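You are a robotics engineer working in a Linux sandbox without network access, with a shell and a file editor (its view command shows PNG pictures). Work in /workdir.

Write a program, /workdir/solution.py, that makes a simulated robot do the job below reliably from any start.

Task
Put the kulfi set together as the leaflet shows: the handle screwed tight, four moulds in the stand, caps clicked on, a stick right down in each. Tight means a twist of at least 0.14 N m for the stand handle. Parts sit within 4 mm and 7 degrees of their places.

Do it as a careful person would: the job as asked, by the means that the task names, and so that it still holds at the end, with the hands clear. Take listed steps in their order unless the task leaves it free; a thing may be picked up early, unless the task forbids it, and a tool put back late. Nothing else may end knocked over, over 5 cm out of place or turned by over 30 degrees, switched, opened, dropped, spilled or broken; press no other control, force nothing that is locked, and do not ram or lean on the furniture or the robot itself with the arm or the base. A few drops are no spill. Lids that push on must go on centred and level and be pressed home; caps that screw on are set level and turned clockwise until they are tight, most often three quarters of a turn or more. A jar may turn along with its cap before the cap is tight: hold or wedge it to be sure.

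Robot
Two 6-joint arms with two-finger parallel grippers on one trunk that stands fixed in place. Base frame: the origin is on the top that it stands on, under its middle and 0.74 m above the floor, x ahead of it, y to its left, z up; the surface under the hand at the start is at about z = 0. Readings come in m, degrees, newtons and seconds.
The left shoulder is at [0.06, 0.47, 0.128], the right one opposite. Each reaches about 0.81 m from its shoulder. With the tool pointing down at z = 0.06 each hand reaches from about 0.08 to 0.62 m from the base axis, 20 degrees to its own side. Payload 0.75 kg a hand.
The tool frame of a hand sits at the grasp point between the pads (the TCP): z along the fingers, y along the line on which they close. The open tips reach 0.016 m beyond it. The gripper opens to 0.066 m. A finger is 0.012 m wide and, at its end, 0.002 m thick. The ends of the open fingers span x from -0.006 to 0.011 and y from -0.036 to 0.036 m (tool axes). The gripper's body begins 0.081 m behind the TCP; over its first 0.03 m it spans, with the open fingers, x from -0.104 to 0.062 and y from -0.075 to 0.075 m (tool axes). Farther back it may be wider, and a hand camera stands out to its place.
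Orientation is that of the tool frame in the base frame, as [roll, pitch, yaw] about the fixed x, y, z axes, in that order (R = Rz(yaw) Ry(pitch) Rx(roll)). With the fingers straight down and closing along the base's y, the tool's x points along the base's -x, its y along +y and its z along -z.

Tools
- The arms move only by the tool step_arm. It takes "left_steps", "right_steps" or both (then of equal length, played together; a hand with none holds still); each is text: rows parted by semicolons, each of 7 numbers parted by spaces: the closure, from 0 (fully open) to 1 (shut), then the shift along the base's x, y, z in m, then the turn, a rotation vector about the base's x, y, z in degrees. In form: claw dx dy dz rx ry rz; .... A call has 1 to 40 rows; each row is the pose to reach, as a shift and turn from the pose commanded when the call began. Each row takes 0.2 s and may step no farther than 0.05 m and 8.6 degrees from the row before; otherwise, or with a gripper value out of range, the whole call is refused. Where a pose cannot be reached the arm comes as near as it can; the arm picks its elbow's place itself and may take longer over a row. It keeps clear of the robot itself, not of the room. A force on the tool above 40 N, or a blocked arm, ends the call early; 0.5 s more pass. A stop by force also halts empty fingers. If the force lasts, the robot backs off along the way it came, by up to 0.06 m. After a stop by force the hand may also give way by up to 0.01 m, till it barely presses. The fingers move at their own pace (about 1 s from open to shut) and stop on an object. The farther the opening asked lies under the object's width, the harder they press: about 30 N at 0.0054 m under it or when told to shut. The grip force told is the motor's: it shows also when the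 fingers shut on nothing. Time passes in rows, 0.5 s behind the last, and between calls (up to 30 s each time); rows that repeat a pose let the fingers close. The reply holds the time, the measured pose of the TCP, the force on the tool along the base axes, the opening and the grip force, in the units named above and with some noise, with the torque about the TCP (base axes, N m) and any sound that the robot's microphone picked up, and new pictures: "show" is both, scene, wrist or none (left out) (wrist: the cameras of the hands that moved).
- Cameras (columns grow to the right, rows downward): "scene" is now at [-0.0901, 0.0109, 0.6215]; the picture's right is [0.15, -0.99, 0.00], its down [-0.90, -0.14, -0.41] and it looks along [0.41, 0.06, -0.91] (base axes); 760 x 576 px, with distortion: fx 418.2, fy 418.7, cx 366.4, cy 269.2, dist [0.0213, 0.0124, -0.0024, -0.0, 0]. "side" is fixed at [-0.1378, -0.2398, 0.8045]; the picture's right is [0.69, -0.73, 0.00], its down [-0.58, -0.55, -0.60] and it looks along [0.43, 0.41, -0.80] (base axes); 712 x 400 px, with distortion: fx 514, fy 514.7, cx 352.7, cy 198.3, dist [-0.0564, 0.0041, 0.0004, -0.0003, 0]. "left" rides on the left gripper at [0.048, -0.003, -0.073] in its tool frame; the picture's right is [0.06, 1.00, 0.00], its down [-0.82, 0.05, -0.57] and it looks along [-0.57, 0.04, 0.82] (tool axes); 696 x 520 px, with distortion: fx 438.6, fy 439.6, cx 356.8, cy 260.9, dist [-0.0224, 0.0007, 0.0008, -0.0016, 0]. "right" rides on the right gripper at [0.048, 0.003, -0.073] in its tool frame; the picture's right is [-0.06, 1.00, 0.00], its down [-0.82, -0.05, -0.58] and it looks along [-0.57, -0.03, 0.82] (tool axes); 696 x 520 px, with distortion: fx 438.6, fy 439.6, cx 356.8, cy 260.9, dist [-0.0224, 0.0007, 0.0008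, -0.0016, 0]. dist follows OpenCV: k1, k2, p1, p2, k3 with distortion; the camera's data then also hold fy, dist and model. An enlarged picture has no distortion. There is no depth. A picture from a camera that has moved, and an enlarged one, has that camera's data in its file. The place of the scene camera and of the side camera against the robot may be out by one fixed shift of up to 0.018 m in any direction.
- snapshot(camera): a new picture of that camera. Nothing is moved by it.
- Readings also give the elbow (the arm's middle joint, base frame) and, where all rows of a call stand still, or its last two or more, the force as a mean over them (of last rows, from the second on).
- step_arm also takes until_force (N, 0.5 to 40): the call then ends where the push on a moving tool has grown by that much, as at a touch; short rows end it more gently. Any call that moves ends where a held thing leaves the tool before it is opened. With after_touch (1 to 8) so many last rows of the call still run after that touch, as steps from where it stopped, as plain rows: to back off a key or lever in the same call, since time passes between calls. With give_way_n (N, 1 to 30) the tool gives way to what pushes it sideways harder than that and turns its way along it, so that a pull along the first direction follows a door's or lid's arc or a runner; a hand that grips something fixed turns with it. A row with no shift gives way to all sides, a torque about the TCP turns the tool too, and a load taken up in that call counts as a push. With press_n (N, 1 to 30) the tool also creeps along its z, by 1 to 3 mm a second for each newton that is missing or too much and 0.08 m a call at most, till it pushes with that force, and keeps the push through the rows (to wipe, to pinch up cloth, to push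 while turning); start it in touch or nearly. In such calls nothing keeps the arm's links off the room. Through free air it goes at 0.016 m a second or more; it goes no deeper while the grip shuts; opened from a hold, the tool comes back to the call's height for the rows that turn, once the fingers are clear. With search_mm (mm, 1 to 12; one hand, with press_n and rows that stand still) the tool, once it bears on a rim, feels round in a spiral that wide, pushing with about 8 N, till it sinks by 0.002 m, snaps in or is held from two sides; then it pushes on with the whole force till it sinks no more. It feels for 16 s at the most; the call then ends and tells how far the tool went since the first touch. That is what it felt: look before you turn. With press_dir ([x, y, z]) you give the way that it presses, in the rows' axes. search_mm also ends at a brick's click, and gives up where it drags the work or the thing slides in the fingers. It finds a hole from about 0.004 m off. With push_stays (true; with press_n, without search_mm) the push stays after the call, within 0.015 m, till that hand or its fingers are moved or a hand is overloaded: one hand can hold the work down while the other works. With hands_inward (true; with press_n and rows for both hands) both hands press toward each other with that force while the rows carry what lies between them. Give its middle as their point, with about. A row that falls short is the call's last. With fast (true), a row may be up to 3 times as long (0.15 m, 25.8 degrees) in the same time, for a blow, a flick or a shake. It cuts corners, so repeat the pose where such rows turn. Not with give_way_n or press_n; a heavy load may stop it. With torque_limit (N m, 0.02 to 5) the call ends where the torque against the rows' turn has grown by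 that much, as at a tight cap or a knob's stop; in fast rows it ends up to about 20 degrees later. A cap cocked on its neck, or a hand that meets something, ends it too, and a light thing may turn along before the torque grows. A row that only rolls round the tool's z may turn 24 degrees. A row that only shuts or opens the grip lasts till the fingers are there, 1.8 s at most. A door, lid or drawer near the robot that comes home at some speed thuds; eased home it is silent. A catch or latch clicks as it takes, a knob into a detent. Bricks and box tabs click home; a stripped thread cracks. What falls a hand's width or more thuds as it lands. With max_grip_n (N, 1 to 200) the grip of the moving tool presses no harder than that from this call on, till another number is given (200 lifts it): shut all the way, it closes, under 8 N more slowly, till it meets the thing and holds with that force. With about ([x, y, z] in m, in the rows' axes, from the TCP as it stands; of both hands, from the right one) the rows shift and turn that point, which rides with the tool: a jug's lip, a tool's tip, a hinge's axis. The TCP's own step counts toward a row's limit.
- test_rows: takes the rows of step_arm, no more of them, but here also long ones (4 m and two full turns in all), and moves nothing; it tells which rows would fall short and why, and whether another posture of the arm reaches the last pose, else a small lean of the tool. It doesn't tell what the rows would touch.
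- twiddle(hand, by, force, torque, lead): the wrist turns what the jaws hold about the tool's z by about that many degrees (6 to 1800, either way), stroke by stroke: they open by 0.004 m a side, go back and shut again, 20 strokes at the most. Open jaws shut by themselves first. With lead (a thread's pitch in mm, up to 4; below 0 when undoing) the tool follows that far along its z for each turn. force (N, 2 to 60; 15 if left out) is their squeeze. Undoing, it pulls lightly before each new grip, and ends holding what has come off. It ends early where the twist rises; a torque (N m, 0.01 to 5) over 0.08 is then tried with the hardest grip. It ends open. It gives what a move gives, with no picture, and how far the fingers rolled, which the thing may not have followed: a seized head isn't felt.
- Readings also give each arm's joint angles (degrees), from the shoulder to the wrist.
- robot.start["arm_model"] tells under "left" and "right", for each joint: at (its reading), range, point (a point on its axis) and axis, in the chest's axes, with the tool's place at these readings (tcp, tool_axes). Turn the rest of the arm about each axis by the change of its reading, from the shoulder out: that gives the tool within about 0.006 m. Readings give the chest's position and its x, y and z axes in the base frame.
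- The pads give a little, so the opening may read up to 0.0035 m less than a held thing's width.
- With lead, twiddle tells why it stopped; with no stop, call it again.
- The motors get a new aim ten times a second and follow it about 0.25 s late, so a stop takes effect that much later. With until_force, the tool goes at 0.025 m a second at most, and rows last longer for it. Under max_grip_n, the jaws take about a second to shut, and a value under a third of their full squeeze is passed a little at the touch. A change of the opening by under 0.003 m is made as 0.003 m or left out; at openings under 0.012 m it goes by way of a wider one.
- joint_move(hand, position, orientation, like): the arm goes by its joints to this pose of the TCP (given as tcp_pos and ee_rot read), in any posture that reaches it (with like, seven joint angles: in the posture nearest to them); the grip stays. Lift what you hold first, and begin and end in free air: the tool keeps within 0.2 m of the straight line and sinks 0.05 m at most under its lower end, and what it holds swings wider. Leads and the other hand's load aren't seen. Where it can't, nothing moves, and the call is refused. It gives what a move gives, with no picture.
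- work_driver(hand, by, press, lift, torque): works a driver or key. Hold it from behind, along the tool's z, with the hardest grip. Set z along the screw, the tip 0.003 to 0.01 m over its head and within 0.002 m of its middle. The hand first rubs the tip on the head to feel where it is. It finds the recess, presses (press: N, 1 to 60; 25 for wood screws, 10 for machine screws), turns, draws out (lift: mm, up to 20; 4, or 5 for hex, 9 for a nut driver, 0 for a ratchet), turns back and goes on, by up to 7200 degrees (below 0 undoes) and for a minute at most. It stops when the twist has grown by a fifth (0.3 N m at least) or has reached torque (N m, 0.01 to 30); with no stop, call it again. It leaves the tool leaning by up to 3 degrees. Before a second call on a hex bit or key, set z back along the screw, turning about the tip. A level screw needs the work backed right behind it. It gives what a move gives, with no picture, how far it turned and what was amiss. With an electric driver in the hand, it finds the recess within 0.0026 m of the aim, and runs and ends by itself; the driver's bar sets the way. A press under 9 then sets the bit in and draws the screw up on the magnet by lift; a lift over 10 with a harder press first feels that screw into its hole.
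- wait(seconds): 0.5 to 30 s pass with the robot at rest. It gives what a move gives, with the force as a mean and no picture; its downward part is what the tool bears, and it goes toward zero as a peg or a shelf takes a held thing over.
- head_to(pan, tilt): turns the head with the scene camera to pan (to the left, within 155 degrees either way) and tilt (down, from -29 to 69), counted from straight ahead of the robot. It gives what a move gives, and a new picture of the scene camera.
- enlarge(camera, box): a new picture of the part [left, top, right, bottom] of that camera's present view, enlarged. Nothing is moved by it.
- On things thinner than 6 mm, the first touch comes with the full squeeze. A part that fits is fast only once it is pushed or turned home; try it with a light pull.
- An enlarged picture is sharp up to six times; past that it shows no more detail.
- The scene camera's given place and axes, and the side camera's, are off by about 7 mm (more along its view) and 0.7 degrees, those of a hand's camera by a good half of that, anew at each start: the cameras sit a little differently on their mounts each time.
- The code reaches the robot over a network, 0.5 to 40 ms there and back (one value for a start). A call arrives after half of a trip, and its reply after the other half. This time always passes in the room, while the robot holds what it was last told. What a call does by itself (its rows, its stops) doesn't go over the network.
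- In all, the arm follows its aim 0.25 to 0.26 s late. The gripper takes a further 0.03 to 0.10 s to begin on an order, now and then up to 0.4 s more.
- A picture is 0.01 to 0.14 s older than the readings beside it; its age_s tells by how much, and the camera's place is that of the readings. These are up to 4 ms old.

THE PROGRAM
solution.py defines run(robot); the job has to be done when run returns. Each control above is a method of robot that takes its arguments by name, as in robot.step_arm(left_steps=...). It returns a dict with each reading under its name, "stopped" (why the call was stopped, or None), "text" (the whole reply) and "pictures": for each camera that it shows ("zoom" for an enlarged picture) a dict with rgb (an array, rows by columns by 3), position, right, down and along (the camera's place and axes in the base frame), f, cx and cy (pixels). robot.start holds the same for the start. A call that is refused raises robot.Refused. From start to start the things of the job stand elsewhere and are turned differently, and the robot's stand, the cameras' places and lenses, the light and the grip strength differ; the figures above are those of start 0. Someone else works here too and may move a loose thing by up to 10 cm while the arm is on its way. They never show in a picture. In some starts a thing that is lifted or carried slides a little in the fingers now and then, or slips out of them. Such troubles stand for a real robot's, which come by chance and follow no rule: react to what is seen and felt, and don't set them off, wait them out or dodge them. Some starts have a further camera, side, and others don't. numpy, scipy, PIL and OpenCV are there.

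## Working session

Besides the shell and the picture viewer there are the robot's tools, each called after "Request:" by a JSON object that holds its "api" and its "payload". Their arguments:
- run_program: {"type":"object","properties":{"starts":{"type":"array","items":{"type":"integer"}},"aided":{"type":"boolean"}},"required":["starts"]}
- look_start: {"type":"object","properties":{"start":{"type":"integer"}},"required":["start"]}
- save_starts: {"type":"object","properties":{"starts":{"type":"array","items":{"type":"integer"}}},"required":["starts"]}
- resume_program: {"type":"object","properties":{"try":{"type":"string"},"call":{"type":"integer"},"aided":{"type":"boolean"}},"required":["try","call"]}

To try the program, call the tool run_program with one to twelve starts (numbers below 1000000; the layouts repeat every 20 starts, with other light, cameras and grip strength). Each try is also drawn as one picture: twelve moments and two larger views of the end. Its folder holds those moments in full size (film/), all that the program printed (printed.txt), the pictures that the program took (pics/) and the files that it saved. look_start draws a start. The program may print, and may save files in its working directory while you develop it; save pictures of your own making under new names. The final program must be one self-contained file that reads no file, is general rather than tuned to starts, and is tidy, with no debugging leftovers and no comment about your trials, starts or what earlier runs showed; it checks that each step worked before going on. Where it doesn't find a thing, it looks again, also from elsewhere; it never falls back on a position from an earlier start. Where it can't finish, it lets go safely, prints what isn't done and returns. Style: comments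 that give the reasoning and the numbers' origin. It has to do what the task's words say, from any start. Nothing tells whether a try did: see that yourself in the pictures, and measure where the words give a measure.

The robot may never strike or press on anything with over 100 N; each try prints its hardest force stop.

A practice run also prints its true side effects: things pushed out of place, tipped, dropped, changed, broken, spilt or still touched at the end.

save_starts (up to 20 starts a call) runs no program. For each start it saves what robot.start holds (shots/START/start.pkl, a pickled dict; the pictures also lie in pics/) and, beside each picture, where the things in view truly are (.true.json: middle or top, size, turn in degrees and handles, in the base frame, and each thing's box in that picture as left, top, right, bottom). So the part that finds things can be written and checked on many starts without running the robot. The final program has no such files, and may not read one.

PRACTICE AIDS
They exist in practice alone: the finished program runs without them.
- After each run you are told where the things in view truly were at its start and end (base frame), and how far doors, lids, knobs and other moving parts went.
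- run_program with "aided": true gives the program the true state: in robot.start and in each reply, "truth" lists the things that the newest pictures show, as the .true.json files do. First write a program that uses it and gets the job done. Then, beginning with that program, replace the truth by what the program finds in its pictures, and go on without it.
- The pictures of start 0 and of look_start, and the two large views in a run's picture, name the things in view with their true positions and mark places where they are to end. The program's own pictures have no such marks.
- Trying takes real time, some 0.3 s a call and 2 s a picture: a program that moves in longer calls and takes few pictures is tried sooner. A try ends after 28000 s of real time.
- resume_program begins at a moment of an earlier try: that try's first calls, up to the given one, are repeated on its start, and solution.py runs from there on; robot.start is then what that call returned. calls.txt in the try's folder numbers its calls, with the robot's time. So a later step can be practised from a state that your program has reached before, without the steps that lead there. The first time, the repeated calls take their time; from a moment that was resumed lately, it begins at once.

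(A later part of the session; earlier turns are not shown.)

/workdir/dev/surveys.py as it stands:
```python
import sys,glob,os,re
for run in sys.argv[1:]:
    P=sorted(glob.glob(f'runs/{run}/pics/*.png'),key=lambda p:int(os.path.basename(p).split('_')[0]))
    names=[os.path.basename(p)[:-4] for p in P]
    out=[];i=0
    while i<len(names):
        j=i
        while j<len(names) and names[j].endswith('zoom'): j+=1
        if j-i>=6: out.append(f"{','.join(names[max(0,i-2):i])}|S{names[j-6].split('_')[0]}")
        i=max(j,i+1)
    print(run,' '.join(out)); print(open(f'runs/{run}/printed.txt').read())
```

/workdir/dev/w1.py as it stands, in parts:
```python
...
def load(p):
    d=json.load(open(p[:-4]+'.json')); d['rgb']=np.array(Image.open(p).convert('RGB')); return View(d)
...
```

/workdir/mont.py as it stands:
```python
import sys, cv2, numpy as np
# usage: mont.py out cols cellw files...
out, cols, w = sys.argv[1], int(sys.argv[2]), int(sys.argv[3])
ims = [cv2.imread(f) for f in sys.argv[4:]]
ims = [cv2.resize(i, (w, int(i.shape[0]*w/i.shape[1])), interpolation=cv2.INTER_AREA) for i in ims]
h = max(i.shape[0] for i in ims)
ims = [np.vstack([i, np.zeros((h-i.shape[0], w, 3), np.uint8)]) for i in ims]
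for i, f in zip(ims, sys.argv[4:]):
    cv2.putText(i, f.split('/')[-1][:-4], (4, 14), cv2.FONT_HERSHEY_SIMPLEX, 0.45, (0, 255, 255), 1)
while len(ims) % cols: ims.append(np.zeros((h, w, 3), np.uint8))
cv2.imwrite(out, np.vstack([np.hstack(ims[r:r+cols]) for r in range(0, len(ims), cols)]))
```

View /tmp/m1.png

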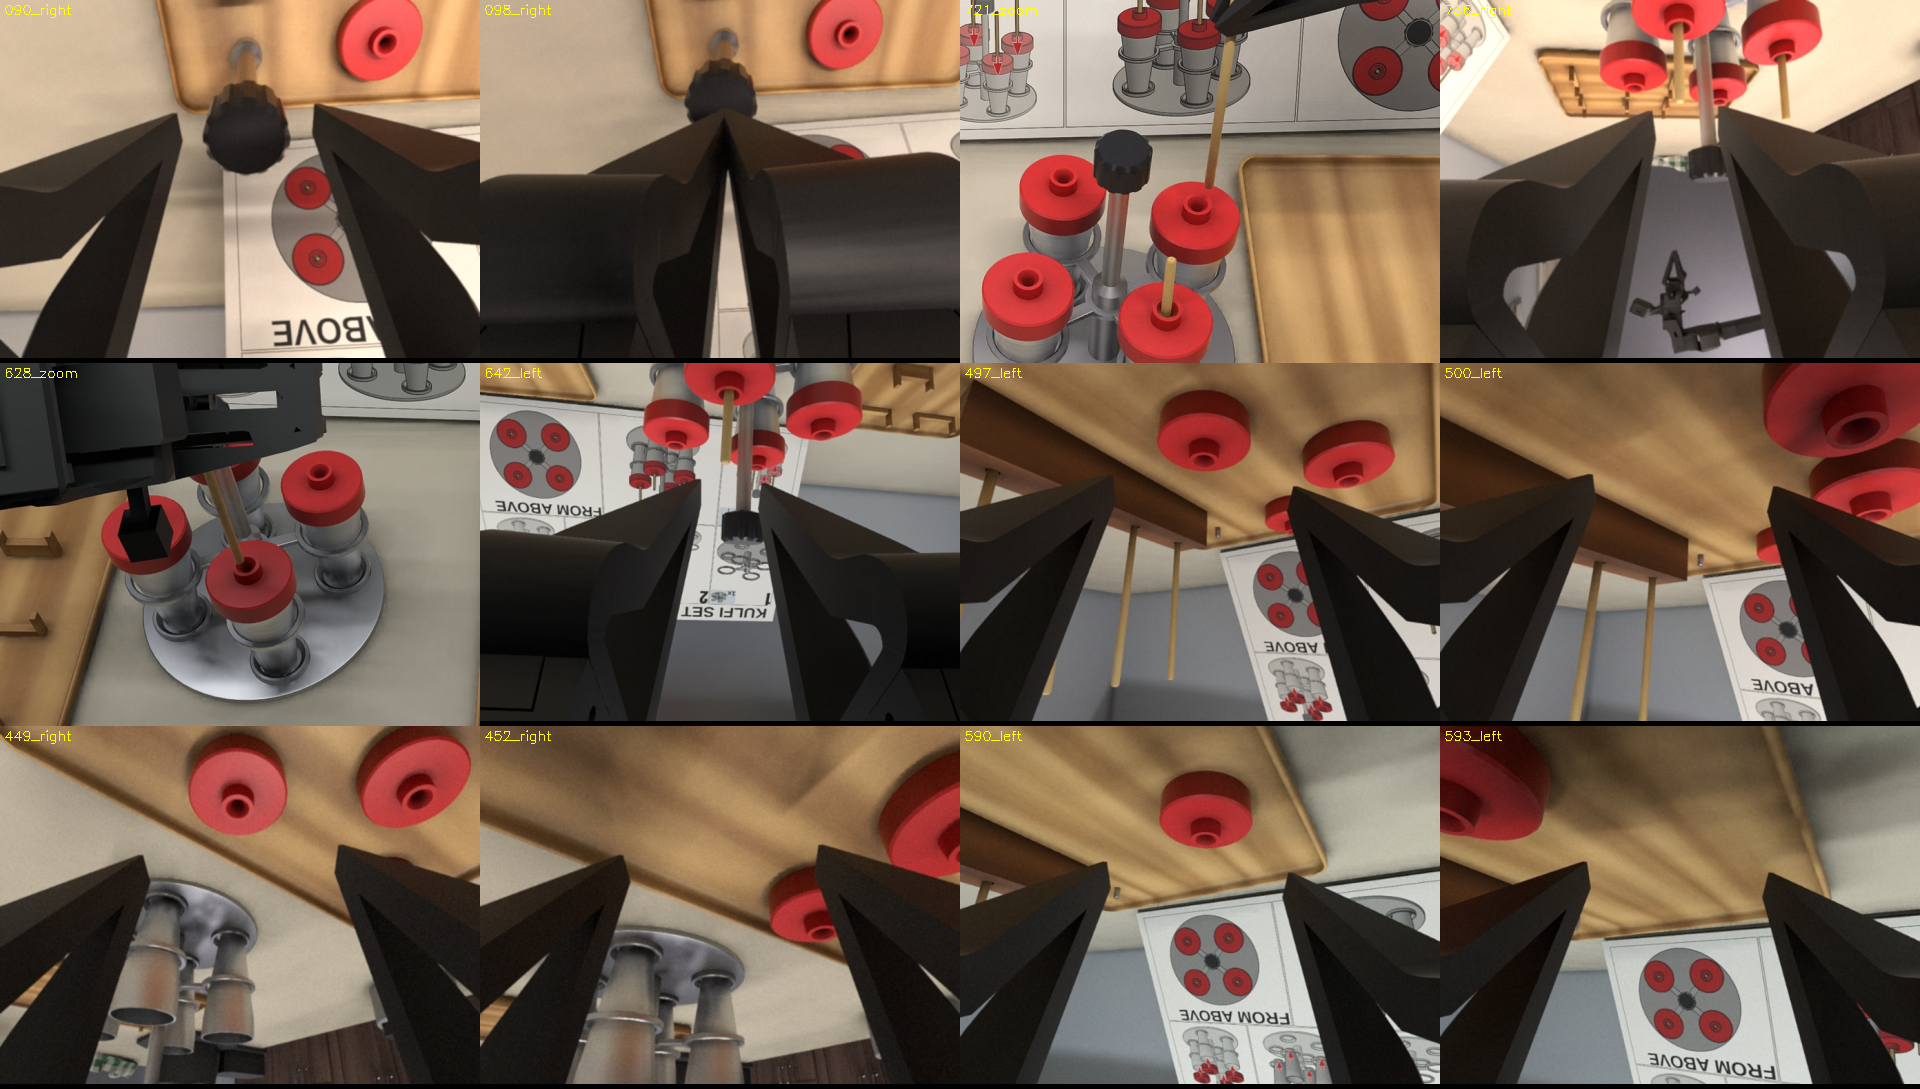

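Request:
{"api": "run_program", "payload": {"starts": [460,461,463,464,465,466,467,468,478,479]}}

```text
start 460: the program ran to its end; ended at 1236 s after 770 calls; force stops 0; side effects: none; picture: runs/045_start460/film.png
truly, at the start (base frame, m): kulfi stand middle [0.313, 0.115, 0.032], turned -74.0 degrees; kulfi mould middle [0.246, 0.375, 0.03], turned -90.0 degrees; kulfi stick middle [0.215, -0.18, 0.072], turned -90.0 degrees; kulfi mould middle [0.246, 0.295, 0.03], turned -90.0 degrees; kulfi stick middle [0.26, -0.182, 0.072], turned -90.0 degrees; kulfi mould middle [0.374, 0.375, 0.03], turned -90.0 degrees; kulfi stick middle [0.303, -0.18, 0.072], turned -90.0 degrees; kulfi mould middle [0.374, 0.295, 0.03], turned -90.0 degrees; kulfi stick middle [0.35, -0.18, 0.072], turned -90.0 degrees; mould cap middle [0.217, -0.045, 0.015], turned -90.0 degrees; mould cap middle [0.279, -0.1, 0.015], turned -90.0 degrees; mould cap middle [0.341, -0.045, 0.015], turned -90.0 degrees; mould cap middle [0.403, -0.1, 0.015], turned -90.0 degrees; stand handle middle [0.408, -0.18, 0.065], turned -90.0 degrees; cap tray middle [0.31, -0.115, 0.018], turned -90.0 degrees; kulfi leaflet middle [0.566, 0.026, 0.133], turned -91.0 degrees
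truly, at the end (base frame, m): kulfi stand middle [0.313, 0.117, 0.032], turned -90.0 degrees; kulfi mould middle [0.349, 0.153, 0.048], turned 161.0 degrees; kulfi stick middle [0.276, 0.152, 0.075], turned -32.0 degrees; kulfi mould middle [0.348, 0.081, 0.048], turned -5.0 degrees; kulfi stick middle [0.349, 0.153, 0.076], turned -107.0 degrees; kulfi mould middle [0.278, 0.081, 0.048], turned -97.0 degrees; kulfi stick middle [0.348, 0.081, 0.076], turned -100.0 degrees; kulfi mould middle [0.276, 0.152, 0.048], turned -90.0 degrees; kulfi stick middle [0.277, 0.081, 0.075], turned -143.0 degrees; mould cap middle [0.349, 0.153, 0.093], turned -68.0 degrees; mould cap middle [0.348, 0.081, 0.093], turned 20.0 degrees; mould cap middle [0.276, 0.152, 0.093], turned 7.0 degrees; mould cap middle [0.278, 0.081, 0.093], turned -26.0 degrees; stand handle middle [0.313, 0.117, 0.115], turned -159.0 degrees; mould tray middle [0.31, 0.335, 0.013], turned -90.0 degrees; roti cloth middle [0.156, 0.831, 0.013], its own corners [[0.08, 0.836, 0.001], [0.156, 0.878, 0.001], [0.282, 0.882, 0.001], [0.169, 0.781, 0.001]], 30% lying open
Looking again: the cap is not where it was.

start 461: the program ran to its end; ended at 1074 s after 692 calls; force stops 0; side effects: none; picture: runs/045_start461/film.png
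truly, at the start (base frame, m): kulfi stand middle [0.315, 0.189, 0.032], turned -89.0 degrees; kulfi mould middle [0.246, 0.425, 0.03], turned -90.0 degrees; kulfi stick middle [0.212, -0.13, 0.072], turned -89.0 degrees; kulfi mould middle [0.246, 0.345, 0.03], turned -90.0 degrees; kulfi stick middle [0.256, -0.131, 0.072], turned -89.0 degrees; kulfi mould middle [0.374, 0.425, 0.03], turned -90.0 degrees; kulfi stick middle [0.3, -0.129, 0.072], turned -89.0 degrees; kulfi mould middle [0.374, 0.345, 0.03], turned -90.0 degrees; kulfi stick middle [0.347, -0.129, 0.072], turned -89.0 degrees; mould cap middle [0.212, 0.005, 0.015], turned -89.0 degrees; mould cap middle [0.275, -0.049, 0.015], turned -89.0 degrees; mould cap middle [0.336, 0.006, 0.015], turned -89.0 degrees; mould cap middle [0.399, -0.048, 0.015], turned -89.0 degrees; stand handle middle [0.405, -0.128, 0.065], turned -89.0 degrees; cap tray middle [0.306, -0.064, 0.018], turned -89.0 degrees; mould tray middle [0.31, 0.385, 0.013], turned -90.0 degrees
truly, at the end (base frame, m): kulfi stand middle [0.31, 0.197, 0.032], turned -127.0 degrees; kulfi mould middle [0.361, 0.203, 0.048], turned 154.0 degrees; kulfi stick middle [0.259, 0.19, 0.076], turned 25.0 degrees; kulfi mould middle [0.303, 0.247, 0.048], turned 162.0 degrees; kulfi stick middle [0.303, 0.248, 0.076], turned -138.0 degrees; kulfi mould middle [0.259, 0.19, 0.048], turned -76.0 degrees; kulfi stick middle [0.317, 0.146, 0.076], turned -37.0 degrees; kulfi mould middle [0.317, 0.146, 0.048], turned -48.0 degrees; kulfi stick middle [0.361, 0.204, 0.076], turned -97.0 degrees; mould cap middle [0.361, 0.203, 0.093], turned -87.0 degrees; mould cap middle [0.303, 0.247, 0.093], turned -155.0 degrees; mould cap middle [0.259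, 0.19, 0.093], turned 26.0 degrees; mould cap middle [0.317, 0.146, 0.093], turned 25.0 degrees; stand handle middle [0.31, 0.197, 0.115], turned 27.0 degrees; mould tray middle [0.31, 0.385, 0.013], turned -90.0 degrees

start 463: the program ran to its end; ended at 1208 s after 758 calls; force stops 0; side effects: none; picture: runs/045_start463/film.png
truly, at the start (base frame, m): kulfi stand middle [0.301, 0.069, 0.032], turned -103.0 degrees; kulfi mould middle [0.246, 0.325, 0.03], turned -90.0 degrees; kulfi stick middle [0.215, -0.23, 0.072], turned -90.0 degrees; kulfi mould middle [0.246, 0.245, 0.03], turned -90.0 degrees; kulfi stick middle [0.259, -0.232, 0.072], turned -90.0 degrees; kulfi mould middle [0.374, 0.325, 0.03], turned -90.0 degrees; kulfi stick middle [0.303, -0.23, 0.072], turned -90.0 degrees; kulfi mould middle [0.374, 0.245, 0.03], turned -90.0 degrees; kulfi stick middle [0.35, -0.23, 0.072], turned -90.0 degrees; mould cap middle [0.217, -0.095, 0.015], turned -90.0 degrees; mould cap middle [0.279, -0.15, 0.015], turned -90.0 degrees; mould cap middle [0.341, -0.095, 0.015], turned -90.0 degrees; mould cap middle [0.403, -0.15, 0.015], turned -90.0 degrees; stand handle middle [0.408, -0.23, 0.065], turned -90.0 degrees; cap tray middle [0.31, -0.165, 0.018], turned -90.0 degrees; kulfi leaflet middle [0.574, -0.088, 0.133], turned -91.0 degrees
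truly, at the end (base frame, m): kulfi stand middle [0.302, 0.073, 0.032], turned -118.0 degrees; kulfi mould middle [0.252, 0.058, 0.048], turned -109.0 degrees; kulfi stick middle [0.288, 0.123, 0.076], turned -95.0 degrees; kulfi mould middle [0.287, 0.122, 0.048], turned 177.0 degrees; kulfi stick middle [0.35, 0.087, 0.076], turned 27.0 degrees; kulfi mould middle [0.35, 0.088, 0.048], turned 135.0 degrees; kulfi stick middle [0.253, 0.058, 0.076], turned -82.0 degrees; kulfi mould middle [0.316, 0.024, 0.048], turned -13.0 degrees; kulfi stick middle [0.317, 0.024, 0.076], turned -86.0 degrees; mould cap middle [0.287, 0.122, 0.093], turned -140.0 degrees; mould cap middle [0.252, 0.058, 0.093], turned -42.0 degrees; mould cap middle [0.316, 0.024, 0.093], turned -137.0 degrees; mould cap middle [0.35, 0.088, 0.093], turned -162.0 degrees; stand handle middle [0.302, 0.073, 0.115], turned -177.0 degrees; mould tray middle [0.31, 0.285, 0.013], turned -90.0 degrees; roti cloth middle [0.156, 0.781, 0.013], its own corners [[0.08, 0.786, 0.001], [0.156, 0.828, 0.001], [0.282, 0.832, 0.001], [0.169, 0.73, 0.001]], 30% lying open
Looking again: the left arm was stopped: stopped in row 6 (left hand): the held thing left the tool; the commanded pose is now the measured one.

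start 464: the program ran to its end; ended at 1186 s after 768 calls; force stops 0; side effects: none; picture: runs/045_start464/film.png
truly, at the start (base frame, m): kulfi stand middle [0.311, 0.062, 0.032], turned -169.0 degrees; kulfi mould middle [0.246, 0.325, 0.03], turned -90.0 degrees; kulfi stick middle [0.215, -0.23, 0.072], turned -90.0 degrees; kulfi mould middle [0.246, 0.245, 0.03], turned -90.0 degrees; kulfi stick middle [0.259, -0.232, 0.072], turned -90.0 degrees; kulfi mould middle [0.374, 0.325, 0.03], turned -90.0 degrees; kulfi stick middle [0.303, -0.23, 0.072], turned -90.0 degrees; kulfi mould middle [0.374, 0.245, 0.03], turned -90.0 degrees; kulfi stick middle [0.35, -0.23, 0.072], turned -90.0 degrees; mould cap middle [0.217, -0.095, 0.015], turned -90.0 degrees; mould cap middle [0.279, -0.15, 0.015], turned -90.0 degrees; mould cap middle [0.341, -0.095, 0.015], turned -90.0 degrees; mould cap middle [0.403, -0.15, 0.015], turned -90.0 degrees; stand handle middle [0.408, -0.23, 0.065], turned -90.0 degrees; cap tray middle [0.31, -0.165, 0.018], turned -90.0 degrees; kulfi leaflet middle [0.568, -0.017, 0.133], turned -92.0 degrees
truly, at the end (base frame, m): kulfi stand middle [0.308, 0.067, 0.032], turned 151.0 degrees; kulfi mould middle [0.295, 0.117, 0.048], turned 173.0 degrees; kulfi stick middle [0.295, 0.118, 0.076], turned -98.0 degrees; kulfi mould middle [0.259, 0.053, 0.048], turned -113.0 degrees; kulfi stick middle [0.357, 0.082, 0.076], turned -102.0 degrees; kulfi mould middle [0.357, 0.082, 0.048], turned 151.0 degrees; kulfi stick middle [0.259, 0.053, 0.076], turned -100.0 degrees; kulfi mould middle [0.322, 0.017, 0.048], turned 5.0 degrees; kulfi stick middle [0.322, 0.017, 0.076], turned -73.0 degrees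; mould cap middle [0.259, 0.053, 0.093], turned 161.0 degrees; mould cap middle [0.322, 0.017, 0.093], turned 15.0 degrees; mould cap middle [0.295, 0.117, 0.093], turned -132.0 degrees; mould cap middle [0.357, 0.082, 0.093], turned -163.0 degrees; stand handle middle [0.308, 0.067, 0.115], turned -63.0 degrees; mould tray middle [0.31, 0.285, 0.013], turned -90.0 degrees; roti cloth middle [0.156, 0.781, 0.013], its own corners [[0.08, 0.786, 0.001], [0.156, 0.828, 0.001], [0.282, 0.832, 0.001], [0.169, 0.73, 0.001]], 30% lying open
Looking again: the left arm was stopped: stopped in row 6 (left hand): the held thing left the tool; the commanded pose is now the measured one.

start 465: the program ran to its end; ended at 1087 s after 725 calls; force stops 0; side effects: none; picture: runs/045_start465/film.png
truly, at the start (base frame, m): kulfi stand middle [0.358, 0.186, 0.032], turned -89.0 degrees; kulfi mould middle [0.296, 0.425, 0.03], turned -90.0 degrees; kulfi stick middle [0.265, -0.13, 0.072], turned -90.0 degrees; kulfi mould middle [0.296, 0.345, 0.03], turned -90.0 degrees; kulfi stick middle [0.309, -0.132, 0.072], turned -90.0 degrees; kulfi mould middle [0.424, 0.425, 0.03], turned -90.0 degrees; kulfi stick middle [0.353, -0.13, 0.072], turned -90.0 degrees; kulfi mould middle [0.424, 0.345, 0.03], turned -90.0 degrees; kulfi stick middle [0.4, -0.13, 0.072], turned -90.0 degrees; mould cap middle [0.267, 0.005, 0.015], turned -90.0 degrees; mould cap middle [0.329, -0.05, 0.015], turned -90.0 degrees; mould cap middle [0.391, 0.005, 0.015], turned -90.0 degrees; mould cap middle [0.453, -0.05, 0.015], turned -90.0 degrees; stand handle middle [0.458, -0.13, 0.065], turned -90.0 degrees; cap tray middle [0.36, -0.065, 0.018], turned -90.0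 degrees; mould tray middle [0.36, 0.385, 0.013], turned -90.0 degrees
truly, at the end (base frame, m): kulfi stand middle [0.353, 0.196, 0.032], turned -131.0 degrees; kulfi mould middle [0.349, 0.245, 0.048], turned 169.0 degrees; kulfi stick middle [0.35, 0.245, 0.076], turned -149.0 degrees; kulfi mould middle [0.404, 0.2, 0.048], turned 146.0 degrees; kulfi stick middle [0.303, 0.192, 0.075], turned -40.0 degrees; kulfi mould middle [0.304, 0.193, 0.048], turned -71.0 degrees; kulfi stick middle [0.358, 0.144, 0.076], turned -31.0 degrees; kulfi mould middle [0.358, 0.145, 0.048], turned -49.0 degrees; kulfi stick middle [0.405, 0.201, 0.076], turned -100.0 degrees; mould cap middle [0.304, 0.193, 0.093], turned 60.0 degrees; mould cap middle [0.404, 0.2, 0.093], turned 175.0 degrees; mould cap middle [0.349, 0.245, 0.093], turned -112.0 degrees; mould cap middle [0.358, 0.145, 0.093], turned -19.0 degrees; stand handle middle [0.353, 0.196, 0.115], turned -151.0 degrees; mould tray middle [0.36, 0.385, 0.013], turned -90.0 degrees
Looking again: the mould sits askew.

start 466: the program ran to its end; ended at 1163 s after 764 calls; force stops 0; side effects: none; picture: runs/045_start466/film.png
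truly, at the start (base frame, m): kulfi stand middle [0.32, 0.051, 0.032], turned -96.0 degrees; kulfi mould middle [0.246, 0.325, 0.03], turned -90.0 degrees; kulfi stick middle [0.215, -0.23, 0.072], turned -90.0 degrees; kulfi mould middle [0.246, 0.245, 0.03], turned -90.0 degrees; kulfi stick middle [0.259, -0.232, 0.072], turned -90.0 degrees; kulfi mould middle [0.374, 0.325, 0.03], turned -90.0 degrees; kulfi stick middle [0.303, -0.23, 0.072], turned -90.0 degrees; kulfi mould middle [0.374, 0.245, 0.03], turned -90.0 degrees; kulfi stick middle [0.35, -0.23, 0.072], turned -90.0 degrees; mould cap middle [0.217, -0.095, 0.015], turned -90.0 degrees; mould cap middle [0.279, -0.15, 0.015], turned -90.0 degrees; mould cap middle [0.341, -0.095, 0.015], turned -90.0 degrees; mould cap middle [0.403, -0.15, 0.015], turned -90.0 degrees; stand handle middle [0.408, -0.23, 0.065], turned -90.0 degrees; cap tray middle [0.31, -0.165, 0.018], turned -90.0 degrees; kulfi leaflet middle [0.564, -0.084, 0.133], turned -90.0 degrees
truly, at the end (base frame, m): kulfi stand middle [0.32, 0.055, 0.032], turned -115.0 degrees; kulfi mould middle [0.303, 0.104, 0.048], turned 155.0 degrees; kulfi stick middle [0.368, 0.072, 0.076], turned -115.0 degrees; kulfi mould middle [0.337, 0.007, 0.048], turned -23.0 degrees; kulfi stick middle [0.302, 0.104, 0.076], turned -177.0 degrees; kulfi mould middle [0.367, 0.072, 0.048], turned 155.0 degrees; kulfi stick middle [0.272, 0.038, 0.076], turned -107.0 degrees; kulfi mould middle [0.271, 0.039, 0.048], turned -115.0 degrees; kulfi stick middle [0.337, 0.007, 0.076], turned -84.0 degrees; mould cap middle [0.303, 0.104, 0.093], turned -146.0 degrees; mould cap middle [0.337, 0.007, 0.093], turned 50.0 degrees; mould cap middle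 [0.367, 0.072, 0.093], turned -156.0 degrees; mould cap middle [0.271, 0.039, 0.093], turned -26.0 degrees; stand handle middle [0.32, 0.055, 0.115], turned 50.0 degrees; mould tray middle [0.31, 0.285, 0.013], turned -90.0 degrees; roti cloth middle [0.156, 0.781, 0.013], its own corners [[0.08, 0.786, 0.001], [0.156, 0.828, 0.001], [0.282, 0.832, 0.001], [0.169, 0.73, 0.001]], 30% lying open

start 467: the program ran to its end; ended at 1222 s after 774 calls; force stops 0; side effects: none; picture: runs/045_start467/film.png
truly, at the start (base frame, m): kulfi stand middle [0.366, 0.058, 0.032], turned -99.0 degrees; kulfi mould middle [0.296, 0.325, 0.03], turned -90.0 degrees; kulfi stick middle [0.265, -0.23, 0.072], turned -90.0 degrees; kulfi mould middle [0.296, 0.245, 0.03], turned -90.0 degrees; kulfi stick middle [0.31, -0.232, 0.072], turned -90.0 degrees; kulfi mould middle [0.424, 0.325, 0.03], turned -90.0 degrees; kulfi stick middle [0.353, -0.23, 0.072], turned -90.0 degrees; kulfi mould middle [0.424, 0.245, 0.03], turned -90.0 degrees; kulfi stick middle [0.4, -0.23, 0.072], turned -90.0 degrees; mould cap middle [0.267, -0.095, 0.015], turned -90.0 degrees; mould cap middle [0.329, -0.15, 0.015], turned -90.0 degrees; mould cap middle [0.391, -0.095, 0.015], turned -90.0 degrees; mould cap middle [0.453, -0.15, 0.015], turned -90.0 degrees; stand handle middle [0.458, -0.23, 0.065], turned -90.0 degrees; cap tray middle [0.36, -0.165, 0.018], turned -90.0 degrees; mould tray middle [0.36, 0.285, 0.013], turned -90.0 degrees
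truly, at the end (base frame, m): kulfi stand middle [0.363, 0.061, 0.032], turned -120.0 degrees; kulfi mould middle [0.351, 0.111, 0.048], turned 159.0 degrees; kulfi stick middle [0.35, 0.112, 0.076], turned -100.0 degrees; kulfi mould middle [0.313, 0.049, 0.048], turned -100.0 degrees; kulfi stick middle [0.413, 0.074, 0.076], turned -115.0 degrees; kulfi mould middle [0.376, 0.012, 0.048], turned -146.0 degrees; kulfi stick middle [0.313, 0.049, 0.076], turned -160.0 degrees; kulfi mould middle [0.413, 0.075, 0.048], turned 170.0 degrees; kulfi stick middle [0.376, 0.011, 0.076], turned -80.0 degrees; mould cap middle [0.376, 0.012, 0.093], turned -163.0 degrees; mould cap middle [0.313, 0.049, 0.093], turned -30.0 degrees; mould cap middle [0.351, 0.111, 0.093], turned -170.0 degrees; mould cap middle [0.413, 0.075, 0.093], turned -171.0 degrees; stand handle middle [0.363, 0.061, 0.115], turned 180.0 degrees; roti cloth middle [0.206, 0.781, 0.013], its own corners [[0.13, 0.786, 0.001], [0.206, 0.828, 0.001], [0.332, 0.832, 0.001], [0.219, 0.731, 0.001]], 30% lying open; mould tray middle [0.36, 0.285, 0.013], turned -90.0 degrees
Looking again: the mould has swung round in the fingers.
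Looking again: the cap is not where it was.

start 468: the program ran to its end; ended at 1227 s after 796 calls; force stops 0; side effects: none; picture: runs/045_start468/film.png
truly, at the start (base frame, m): kulfi stand middle [0.26, 0.037, 0.032], turned -90.0 degrees; kulfi mould middle [0.196, 0.275, 0.03], turned -90.0 degrees; kulfi stick middle [0.159, -0.29, 0.072], turned -85.0 degrees; kulfi mould middle [0.196, 0.195, 0.03], turned -90.0 degrees; kulfi stick middle [0.203, -0.289, 0.072], turned -85.0 degrees; kulfi mould middle [0.324, 0.275, 0.03], turned -90.0 degrees; kulfi stick middle [0.247, -0.283, 0.072], turned -85.0 degrees; kulfi mould middle [0.324, 0.195, 0.03], turned -90.0 degrees; kulfi stick middle [0.293, -0.28, 0.072], turned -85.0 degrees; mould cap middle [0.15, -0.156, 0.015], turned -85.0 degrees; mould cap middle [0.216, -0.206, 0.015], turned -85.0 degrees; mould cap middle [0.274, -0.146, 0.015], turned -85.0 degrees; mould cap middle [0.34, -0.196, 0.015], turned -85.0 degrees; stand handle middle [0.351, -0.275, 0.065], turned -85.0 degrees; kulfi leaflet middle [0.513, -0.124, 0.133], turned -91.0 degrees; cap tray middle [0.248, -0.218, 0.018], turned -85.0 degrees
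truly, at the end (base frame, m): kulfi stand middle [0.28, 0.052, 0.032], turned -104.0 degrees; kulfi mould middle [0.254, 0.096, 0.048], turned -95.0 degrees; kulfi stick middle [0.325, 0.077, 0.076], turned 47.0 degrees; kulfi mould middle [0.325, 0.078, 0.048], turned 159.0 degrees; kulfi stick middle [0.254, 0.096, 0.076], turned -174.0 degrees; kulfi mould middle [0.236, 0.026, 0.048], turned -109.0 degrees; kulfi stick middle [0.237, 0.026, 0.076], turned -106.0 degrees; kulfi mould middle [0.306, 0.009, 0.048], turned -142.0 degrees; kulfi stick middle [0.307, 0.009, 0.076], turned -72.0 degrees; mould cap middle [0.325, 0.078, 0.093], turned -80.0 degrees; mould cap middle [0.254, 0.096, 0.093], turned -20.0 degrees; mould cap middle [0.236, 0.026, 0.093], turned 170.0 degrees; mould cap middle [0.306, 0.009, 0.093], turned 61.0 degrees; stand handle middle [0.28, 0.052, 0.115], turned -24.0 degrees; roti cloth middle [0.106, 0.731, 0.013], its own corners [[0.03, 0.736, 0.001], [0.106, 0.778, 0.001], [0.232, 0.782, 0.001], [0.119, 0.68, 0.001]], 30% lying open; cap tray middle [0.249, -0.218, 0.018], turned -85.0 degrees
Looking again: the stand is not where it was.
Looking again: the mould has swung round in the fingers.

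start 478: the program ran to its end; ended at 1249 s after 776 calls; force stops 0; side effects: none; picture: runs/045_start478/film.png
truly, at the start (base frame, m): kulfi stand middle [0.351, 0.016, 0.032], turned -95.0 degrees; kulfi mould middle [0.296, 0.275, 0.03], turned -90.0 degrees; kulfi stick middle [0.265, -0.28, 0.072], turned -90.0 degrees; kulfi mould middle [0.296, 0.195, 0.03], turned -90.0 degrees; kulfi stick middle [0.31, -0.282, 0.072], turned -90.0 degrees; kulfi mould middle [0.424, 0.275, 0.03], turned -90.0 degrees; kulfi stick middle [0.353, -0.28, 0.072], turned -90.0 degrees; kulfi mould middle [0.424, 0.195, 0.03], turned -90.0 degrees; kulfi stick middle [0.4, -0.28, 0.072], turned -90.0 degrees; mould cap middle [0.267, -0.145, 0.015], turned -90.0 degrees; mould cap middle [0.329, -0.2, 0.015], turned -90.0 degrees; mould cap middle [0.391, -0.145, 0.015], turned -90.0 degrees; mould cap middle [0.453, -0.2, 0.015], turned -90.0 degrees; stand handle middle [0.458, -0.28, 0.065], turned -90.0 degrees; cap tray middle [0.36, -0.215, 0.018], turned -90.0 degrees; mould tray middle [0.36, 0.235, 0.013], turned -90.0 degrees
truly, at the end (base frame, m): kulfi stand middle [0.322, 0.04, 0.032], turned -127.0 degrees; kulfi mould middle [0.272, 0.033, 0.048], turned -109.0 degrees; kulfi stick middle [0.316, 0.092, 0.076], turned -139.0 degrees; kulfi mould middle [0.315, 0.091, 0.048], turned 163.0 degrees; kulfi stick middle [0.373, 0.047, 0.076], turned -81.0 degrees; kulfi mould middle [0.373, 0.048, 0.048], turned 144.0 degrees; kulfi stick middle [0.272, 0.032, 0.076], turned -148.0 degrees; kulfi mould middle [0.329, -0.01, 0.048], turned 42.0 degrees; kulfi stick middle [0.329, -0.011, 0.076], turned -76.0 degrees; mould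 cap middle [0.315, 0.091, 0.093], turned -149.0 degrees; mould cap middle [0.373, 0.048, 0.093], turned 62.0 degrees; mould cap middle [0.272, 0.033, 0.093], turned -179.0 degrees; mould cap middle [0.329, -0.01, 0.093], turned 24.0 degrees; stand handle middle [0.322, 0.04, 0.115], turned 142.0 degrees; roti cloth middle [0.206, 0.731, 0.013], its own corners [[0.13, 0.736, 0.001], [0.206, 0.778, 0.001], [0.332, 0.782, 0.001], [0.219, 0.681, 0.001]], 30% lying open; cap tray middle [0.361, -0.215, 0.018], turned -90.0 degrees

start 479: the program ran to its end; ended at 1194 s after 741 calls; force stops 0; side effects: none; picture: runs/045_start479/film.png
truly, at the start (base frame, m): kulfi stand middle [0.302, 0.073, 0.032], turned -94.0 degrees; kulfi mould middle [0.246, 0.325, 0.03], turned -90.0 degrees; kulfi stick middle [0.215, -0.23, 0.072], turned -90.0 degrees; kulfi mould middle [0.246, 0.245, 0.03], turned -90.0 degrees; kulfi stick middle [0.26, -0.232, 0.072], turned -90.0 degrees; kulfi mould middle [0.374, 0.325, 0.03], turned -90.0 degrees; kulfi stick middle [0.303, -0.23, 0.072], turned -90.0 degrees; kulfi mould middle [0.374, 0.245, 0.03], turned -90.0 degrees; kulfi stick middle [0.35, -0.23, 0.072], turned -90.0 degrees; mould cap middle [0.217, -0.095, 0.015], turned -90.0 degrees; mould cap middle [0.279, -0.15, 0.015], turned -90.0 degrees; mould cap middle [0.341, -0.095, 0.015], turned -90.0 degrees; mould cap middle [0.403, -0.15, 0.015], turned -90.0 degrees; stand handle middle [0.408, -0.23, 0.065], turned -90.0 degrees; cap tray middle [0.31, -0.165, 0.018], turned -90.0 degrees; mould tray middle [0.31, 0.285, 0.013], turned -90.0 degrees
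truly, at the end (base frame, m): kulfi stand middle [0.304, 0.073, 0.032], turned -122.0 degrees; kulfi mould middle [0.254, 0.061, 0.048], turned -98.0 degrees; kulfi stick middle [0.292, 0.123, 0.075], turned -98.0 degrees; kulfi mould middle [0.355, 0.085, 0.048], turned 148.0 degrees; kulfi stick middle [0.354, 0.086, 0.076], turned 33.0 degrees; kulfi mould middle [0.292, 0.122, 0.048], turned 155.0 degrees; kulfi stick middle [0.253, 0.061, 0.076], turned -150.0 degrees; kulfi mould middle [0.315, 0.023, 0.048], turned -36.0 degrees; kulfi stick middle [0.315, 0.023, 0.076], turned -81.0 degrees; mould cap middle [0.292, 0.122, 0.093], turned -151.0 degrees; mould cap middle [0.355, 0.085, 0.093], turned -163.0 degrees; mould cap middle [0.315, 0.023, 0.093], turned -131.0 degrees; mould cap middle [0.254, 0.061, 0.093], turned -40.0 degrees; stand handle middle [0.304, 0.073, 0.115], turned 59.0 degrees; mould tray middle [0.31, 0.285, 0.013], turned -90.0 degrees; roti cloth middle [0.156, 0.781, 0.013], its own corners [[0.08, 0.786, 0.001], [0.156, 0.828, 0.001], [0.282, 0.832, 0.001], [0.169, 0.731, 0.001]], 30% lying open
```

```bash
cd /workdir; cmp solution.py solution_044.py && cmp solution.py runs/045_start460/solution.py && echo "solution.py is the version that ran"; python3 dev/surveys.py 045_start460 045_start463 045_start464 045_start465 045_start467 045_start468
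```

```text
solution.py is the version that ran
045_start460 000_side,007_scene|S009 069_right,072_right|S078 251_left,269_left|S274 420_zoom,432_right|S435 533_left,546_left|S549 650_right,654_right|S669 801_zoom,816_left|S819
Looking again: the cap is not where it was.

045_start463 000_side,007_scene|S009 068_right,072_right|S078 254_left,273_left|S278 317_left,320_left|S330 445_zoom,457_right|S460 642_left,645_left|S657 790_zoom,805_right|S808
Looking again: the left arm was stopped: stopped in row 6 (left hand): the held thing left the tool; the commanded pose is now the measured one.

045_start464 000_side,007_scene|S009 068_right,071_right|S077 259_left,279_left|S284 293_left,296_left|S305 446_zoom,458_right|S461 649_left,652_left|S665 797_zoom,814_right|S817
Looking again: the left arm was stopped: stopped in row 6 (left hand): the held thing left the tool; the commanded pose is now the measured one.

045_start465 000_side,006_scene|S008 067_right,070_right|S076 250_left,271_left|S275 394_zoom,407_left|S410 607_left,610_left|S621 754_zoom,768_left|S771
Looking again: the mould sits askew.

045_start467 000_side,007_scene|S009 067_right,070_right|S076 258_left,277_left|S282 356_left,362_left|S366 437_zoom,451_left|S454 459_zoom,464_right|S467 658_left,661_left|S675 802_zoom,818_right|S821
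Looking again: the mould has swung round in the fingers.
Looking again: the cap is not where it was.

045_start468 000_side,007_scene|S009 068_right,071_right|S077 251_left,271_left|S276 397_right,400_right|S406 411_zoom,415_right|S420 466_zoom,479_left|S482 677_left,680_left|S698 827_zoom,843_right|S847
Looking again: the stand is not where it was.
Looking again: the mould has swung round in the fingers.
```

```bash
cd /workdir; R=runs/045_start; python3 mont.py /tmp/m1.png 4 480 ${R}463/pics/320_left.png ${R}463/pics/331_zoom.png ${R}464/pics/296_left.png ${R}464/pics/306_zoom.png ${R}465/pics/394_zoom.png ${R}465/pics/407_left.png ${R}467/pics/356_left.png ${R}467/pics/362_left.png ${R}468/pics/397_right.png ${R}468/pics/400_right.png ${R}468/pics/411_zoom.png ${R}468/pics/415_right.png ${R}460/pics/533_left.png ${R}460/pics/546_left.png ${R}467/pics/459_zoom.png ${R}467/pics/464_right.png; grep -n -i 'start [0-9]\|run 0\|trial\|note(\|truth\|checkpoint\|open(\|TODO\|debug' solution.py | head; sed -n 1,30p solution.py
```

```text
"""Puts the kulfi set together in the leaflet's order: handle, four moulds, four caps, four sticks.

The cameras give no depth, so each thing is a known shape whose edges are fitted to the pictures.
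The arms' readings are some millimetres and degrees out, so the arms and the head are first
calibrated on the stand; after that each grip and each insertion is aimed from a close look.
Every step is checked by sight, touch or sound. A check that fails raises Trouble, upon which the
hands are cleared, the table is looked over again, and the work goes on from what is seen there.
"""
import collections
import copy
import itertools

import cv2
import numpy as np
from scipy.optimize import least_squares
from scipy.sparse.csgraph import dijkstra
from scipy.spatial.distance import cdist
from scipy.spatial.transform import Rotation

MM = 1e-3
DEG = np.pi / 180
X, Y, Z = np.eye(3)


class Trouble(Exception):
    """A step did not work out: the scene has to be looked at afresh."""


def first(item):
    return item[0]
```

View /tmp/m1.png

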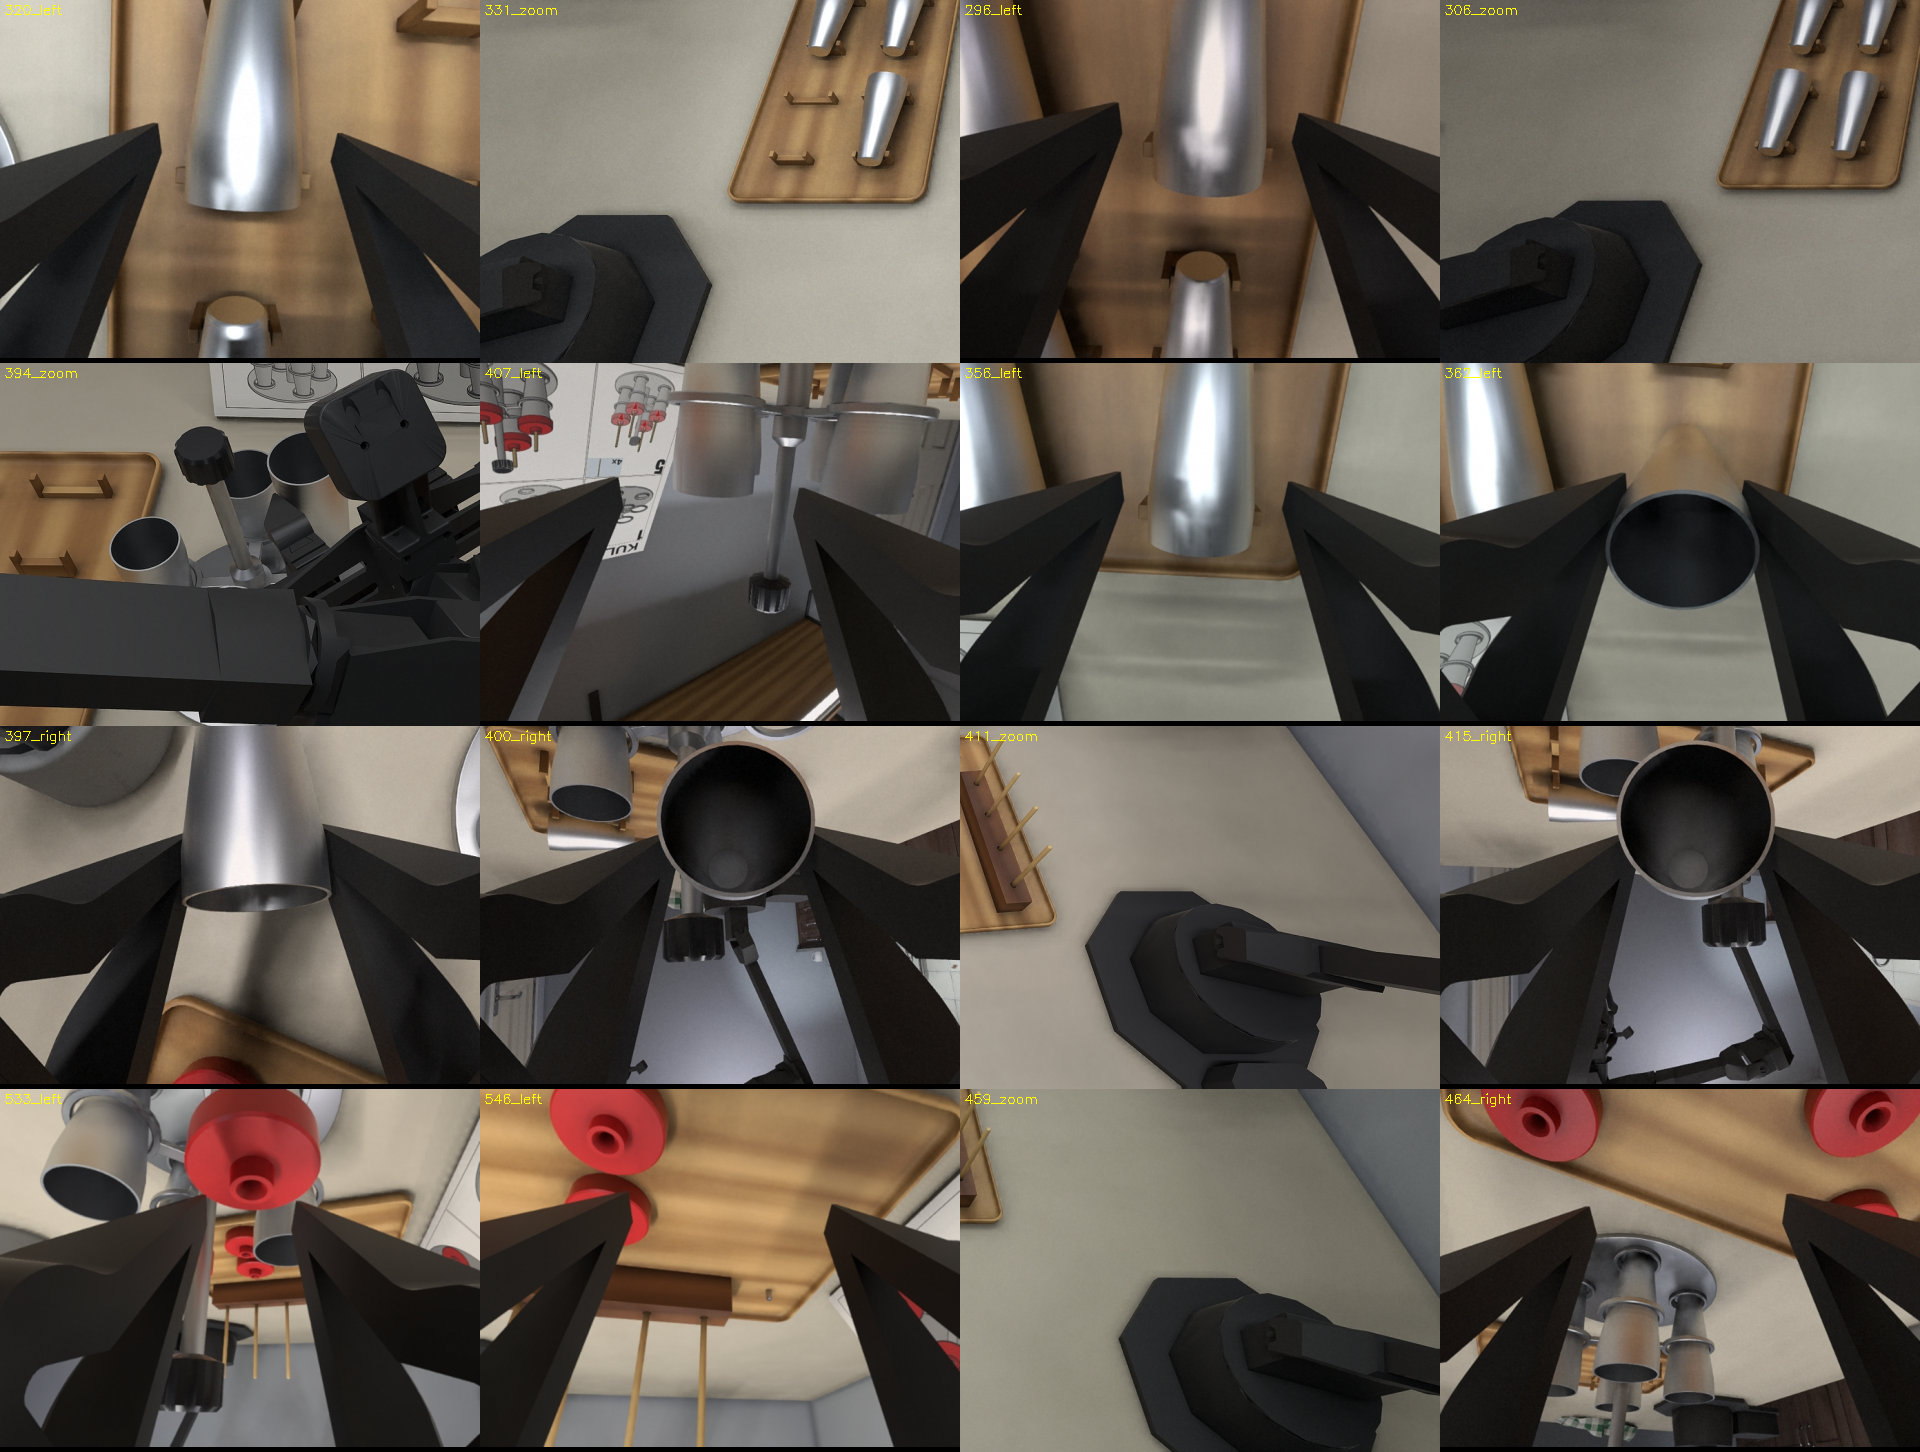

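```bash
cd /workdir; P=runs/045_start468/pics; ls $P | grep png | sed -n '/^3[0-9]/p;/^4[0-6]/p' | tr '\n' ' '; Z=$(ls $P/*_zoom.png | awk -F/ '{n=$NF+0; if (n>282 && n<406) print}' | tail -3); python3 mont.py /tmp/m1.png 3 600 $Z $P/409_zoom.png $(ls $P/*.png | awk -F/ '{n=$NF+0; if (n>425 && n<445) print}' | head -2); for z in $Z; do python3 -c "import json,sys; d=json.load(open('${z%.png}.json')); print('$z', d['f'], d['cx'], d['cy'])"; done
```

```text
311_left.png 315_left.png 318_left.png 327_left.png 330_left.png 331_zoom.png 338_left.png 339_zoom.png 353_left.png 358_left.png 361_left.png 367_left.png 370_left.png 380_left.png 386_right.png 389_right.png 397_right.png 400_right.png 401_zoom.png 406_zoom.png 407_zoom.png 408_zoom.png 409_zoom.png 410_zoom.png 411_zoom.png 415_right.png 420_zoom.png 421_zoom.png 422_zoom.png 423_zoom.png 424_zoom.png 425_zoom.png 428_right.png 429_zoom.png 444_right.png 450_left.png 453_left.png 462_left.png 465_left.png 466_zoom.png runs/045_start468/pics/331_zoom.png 1705.8 491.7 80.1
runs/045_start468/pics/339_zoom.png 1705.8 491.7 80.1
runs/045_start468/pics/401_zoom.png 1705.8 491.7 80.1
```

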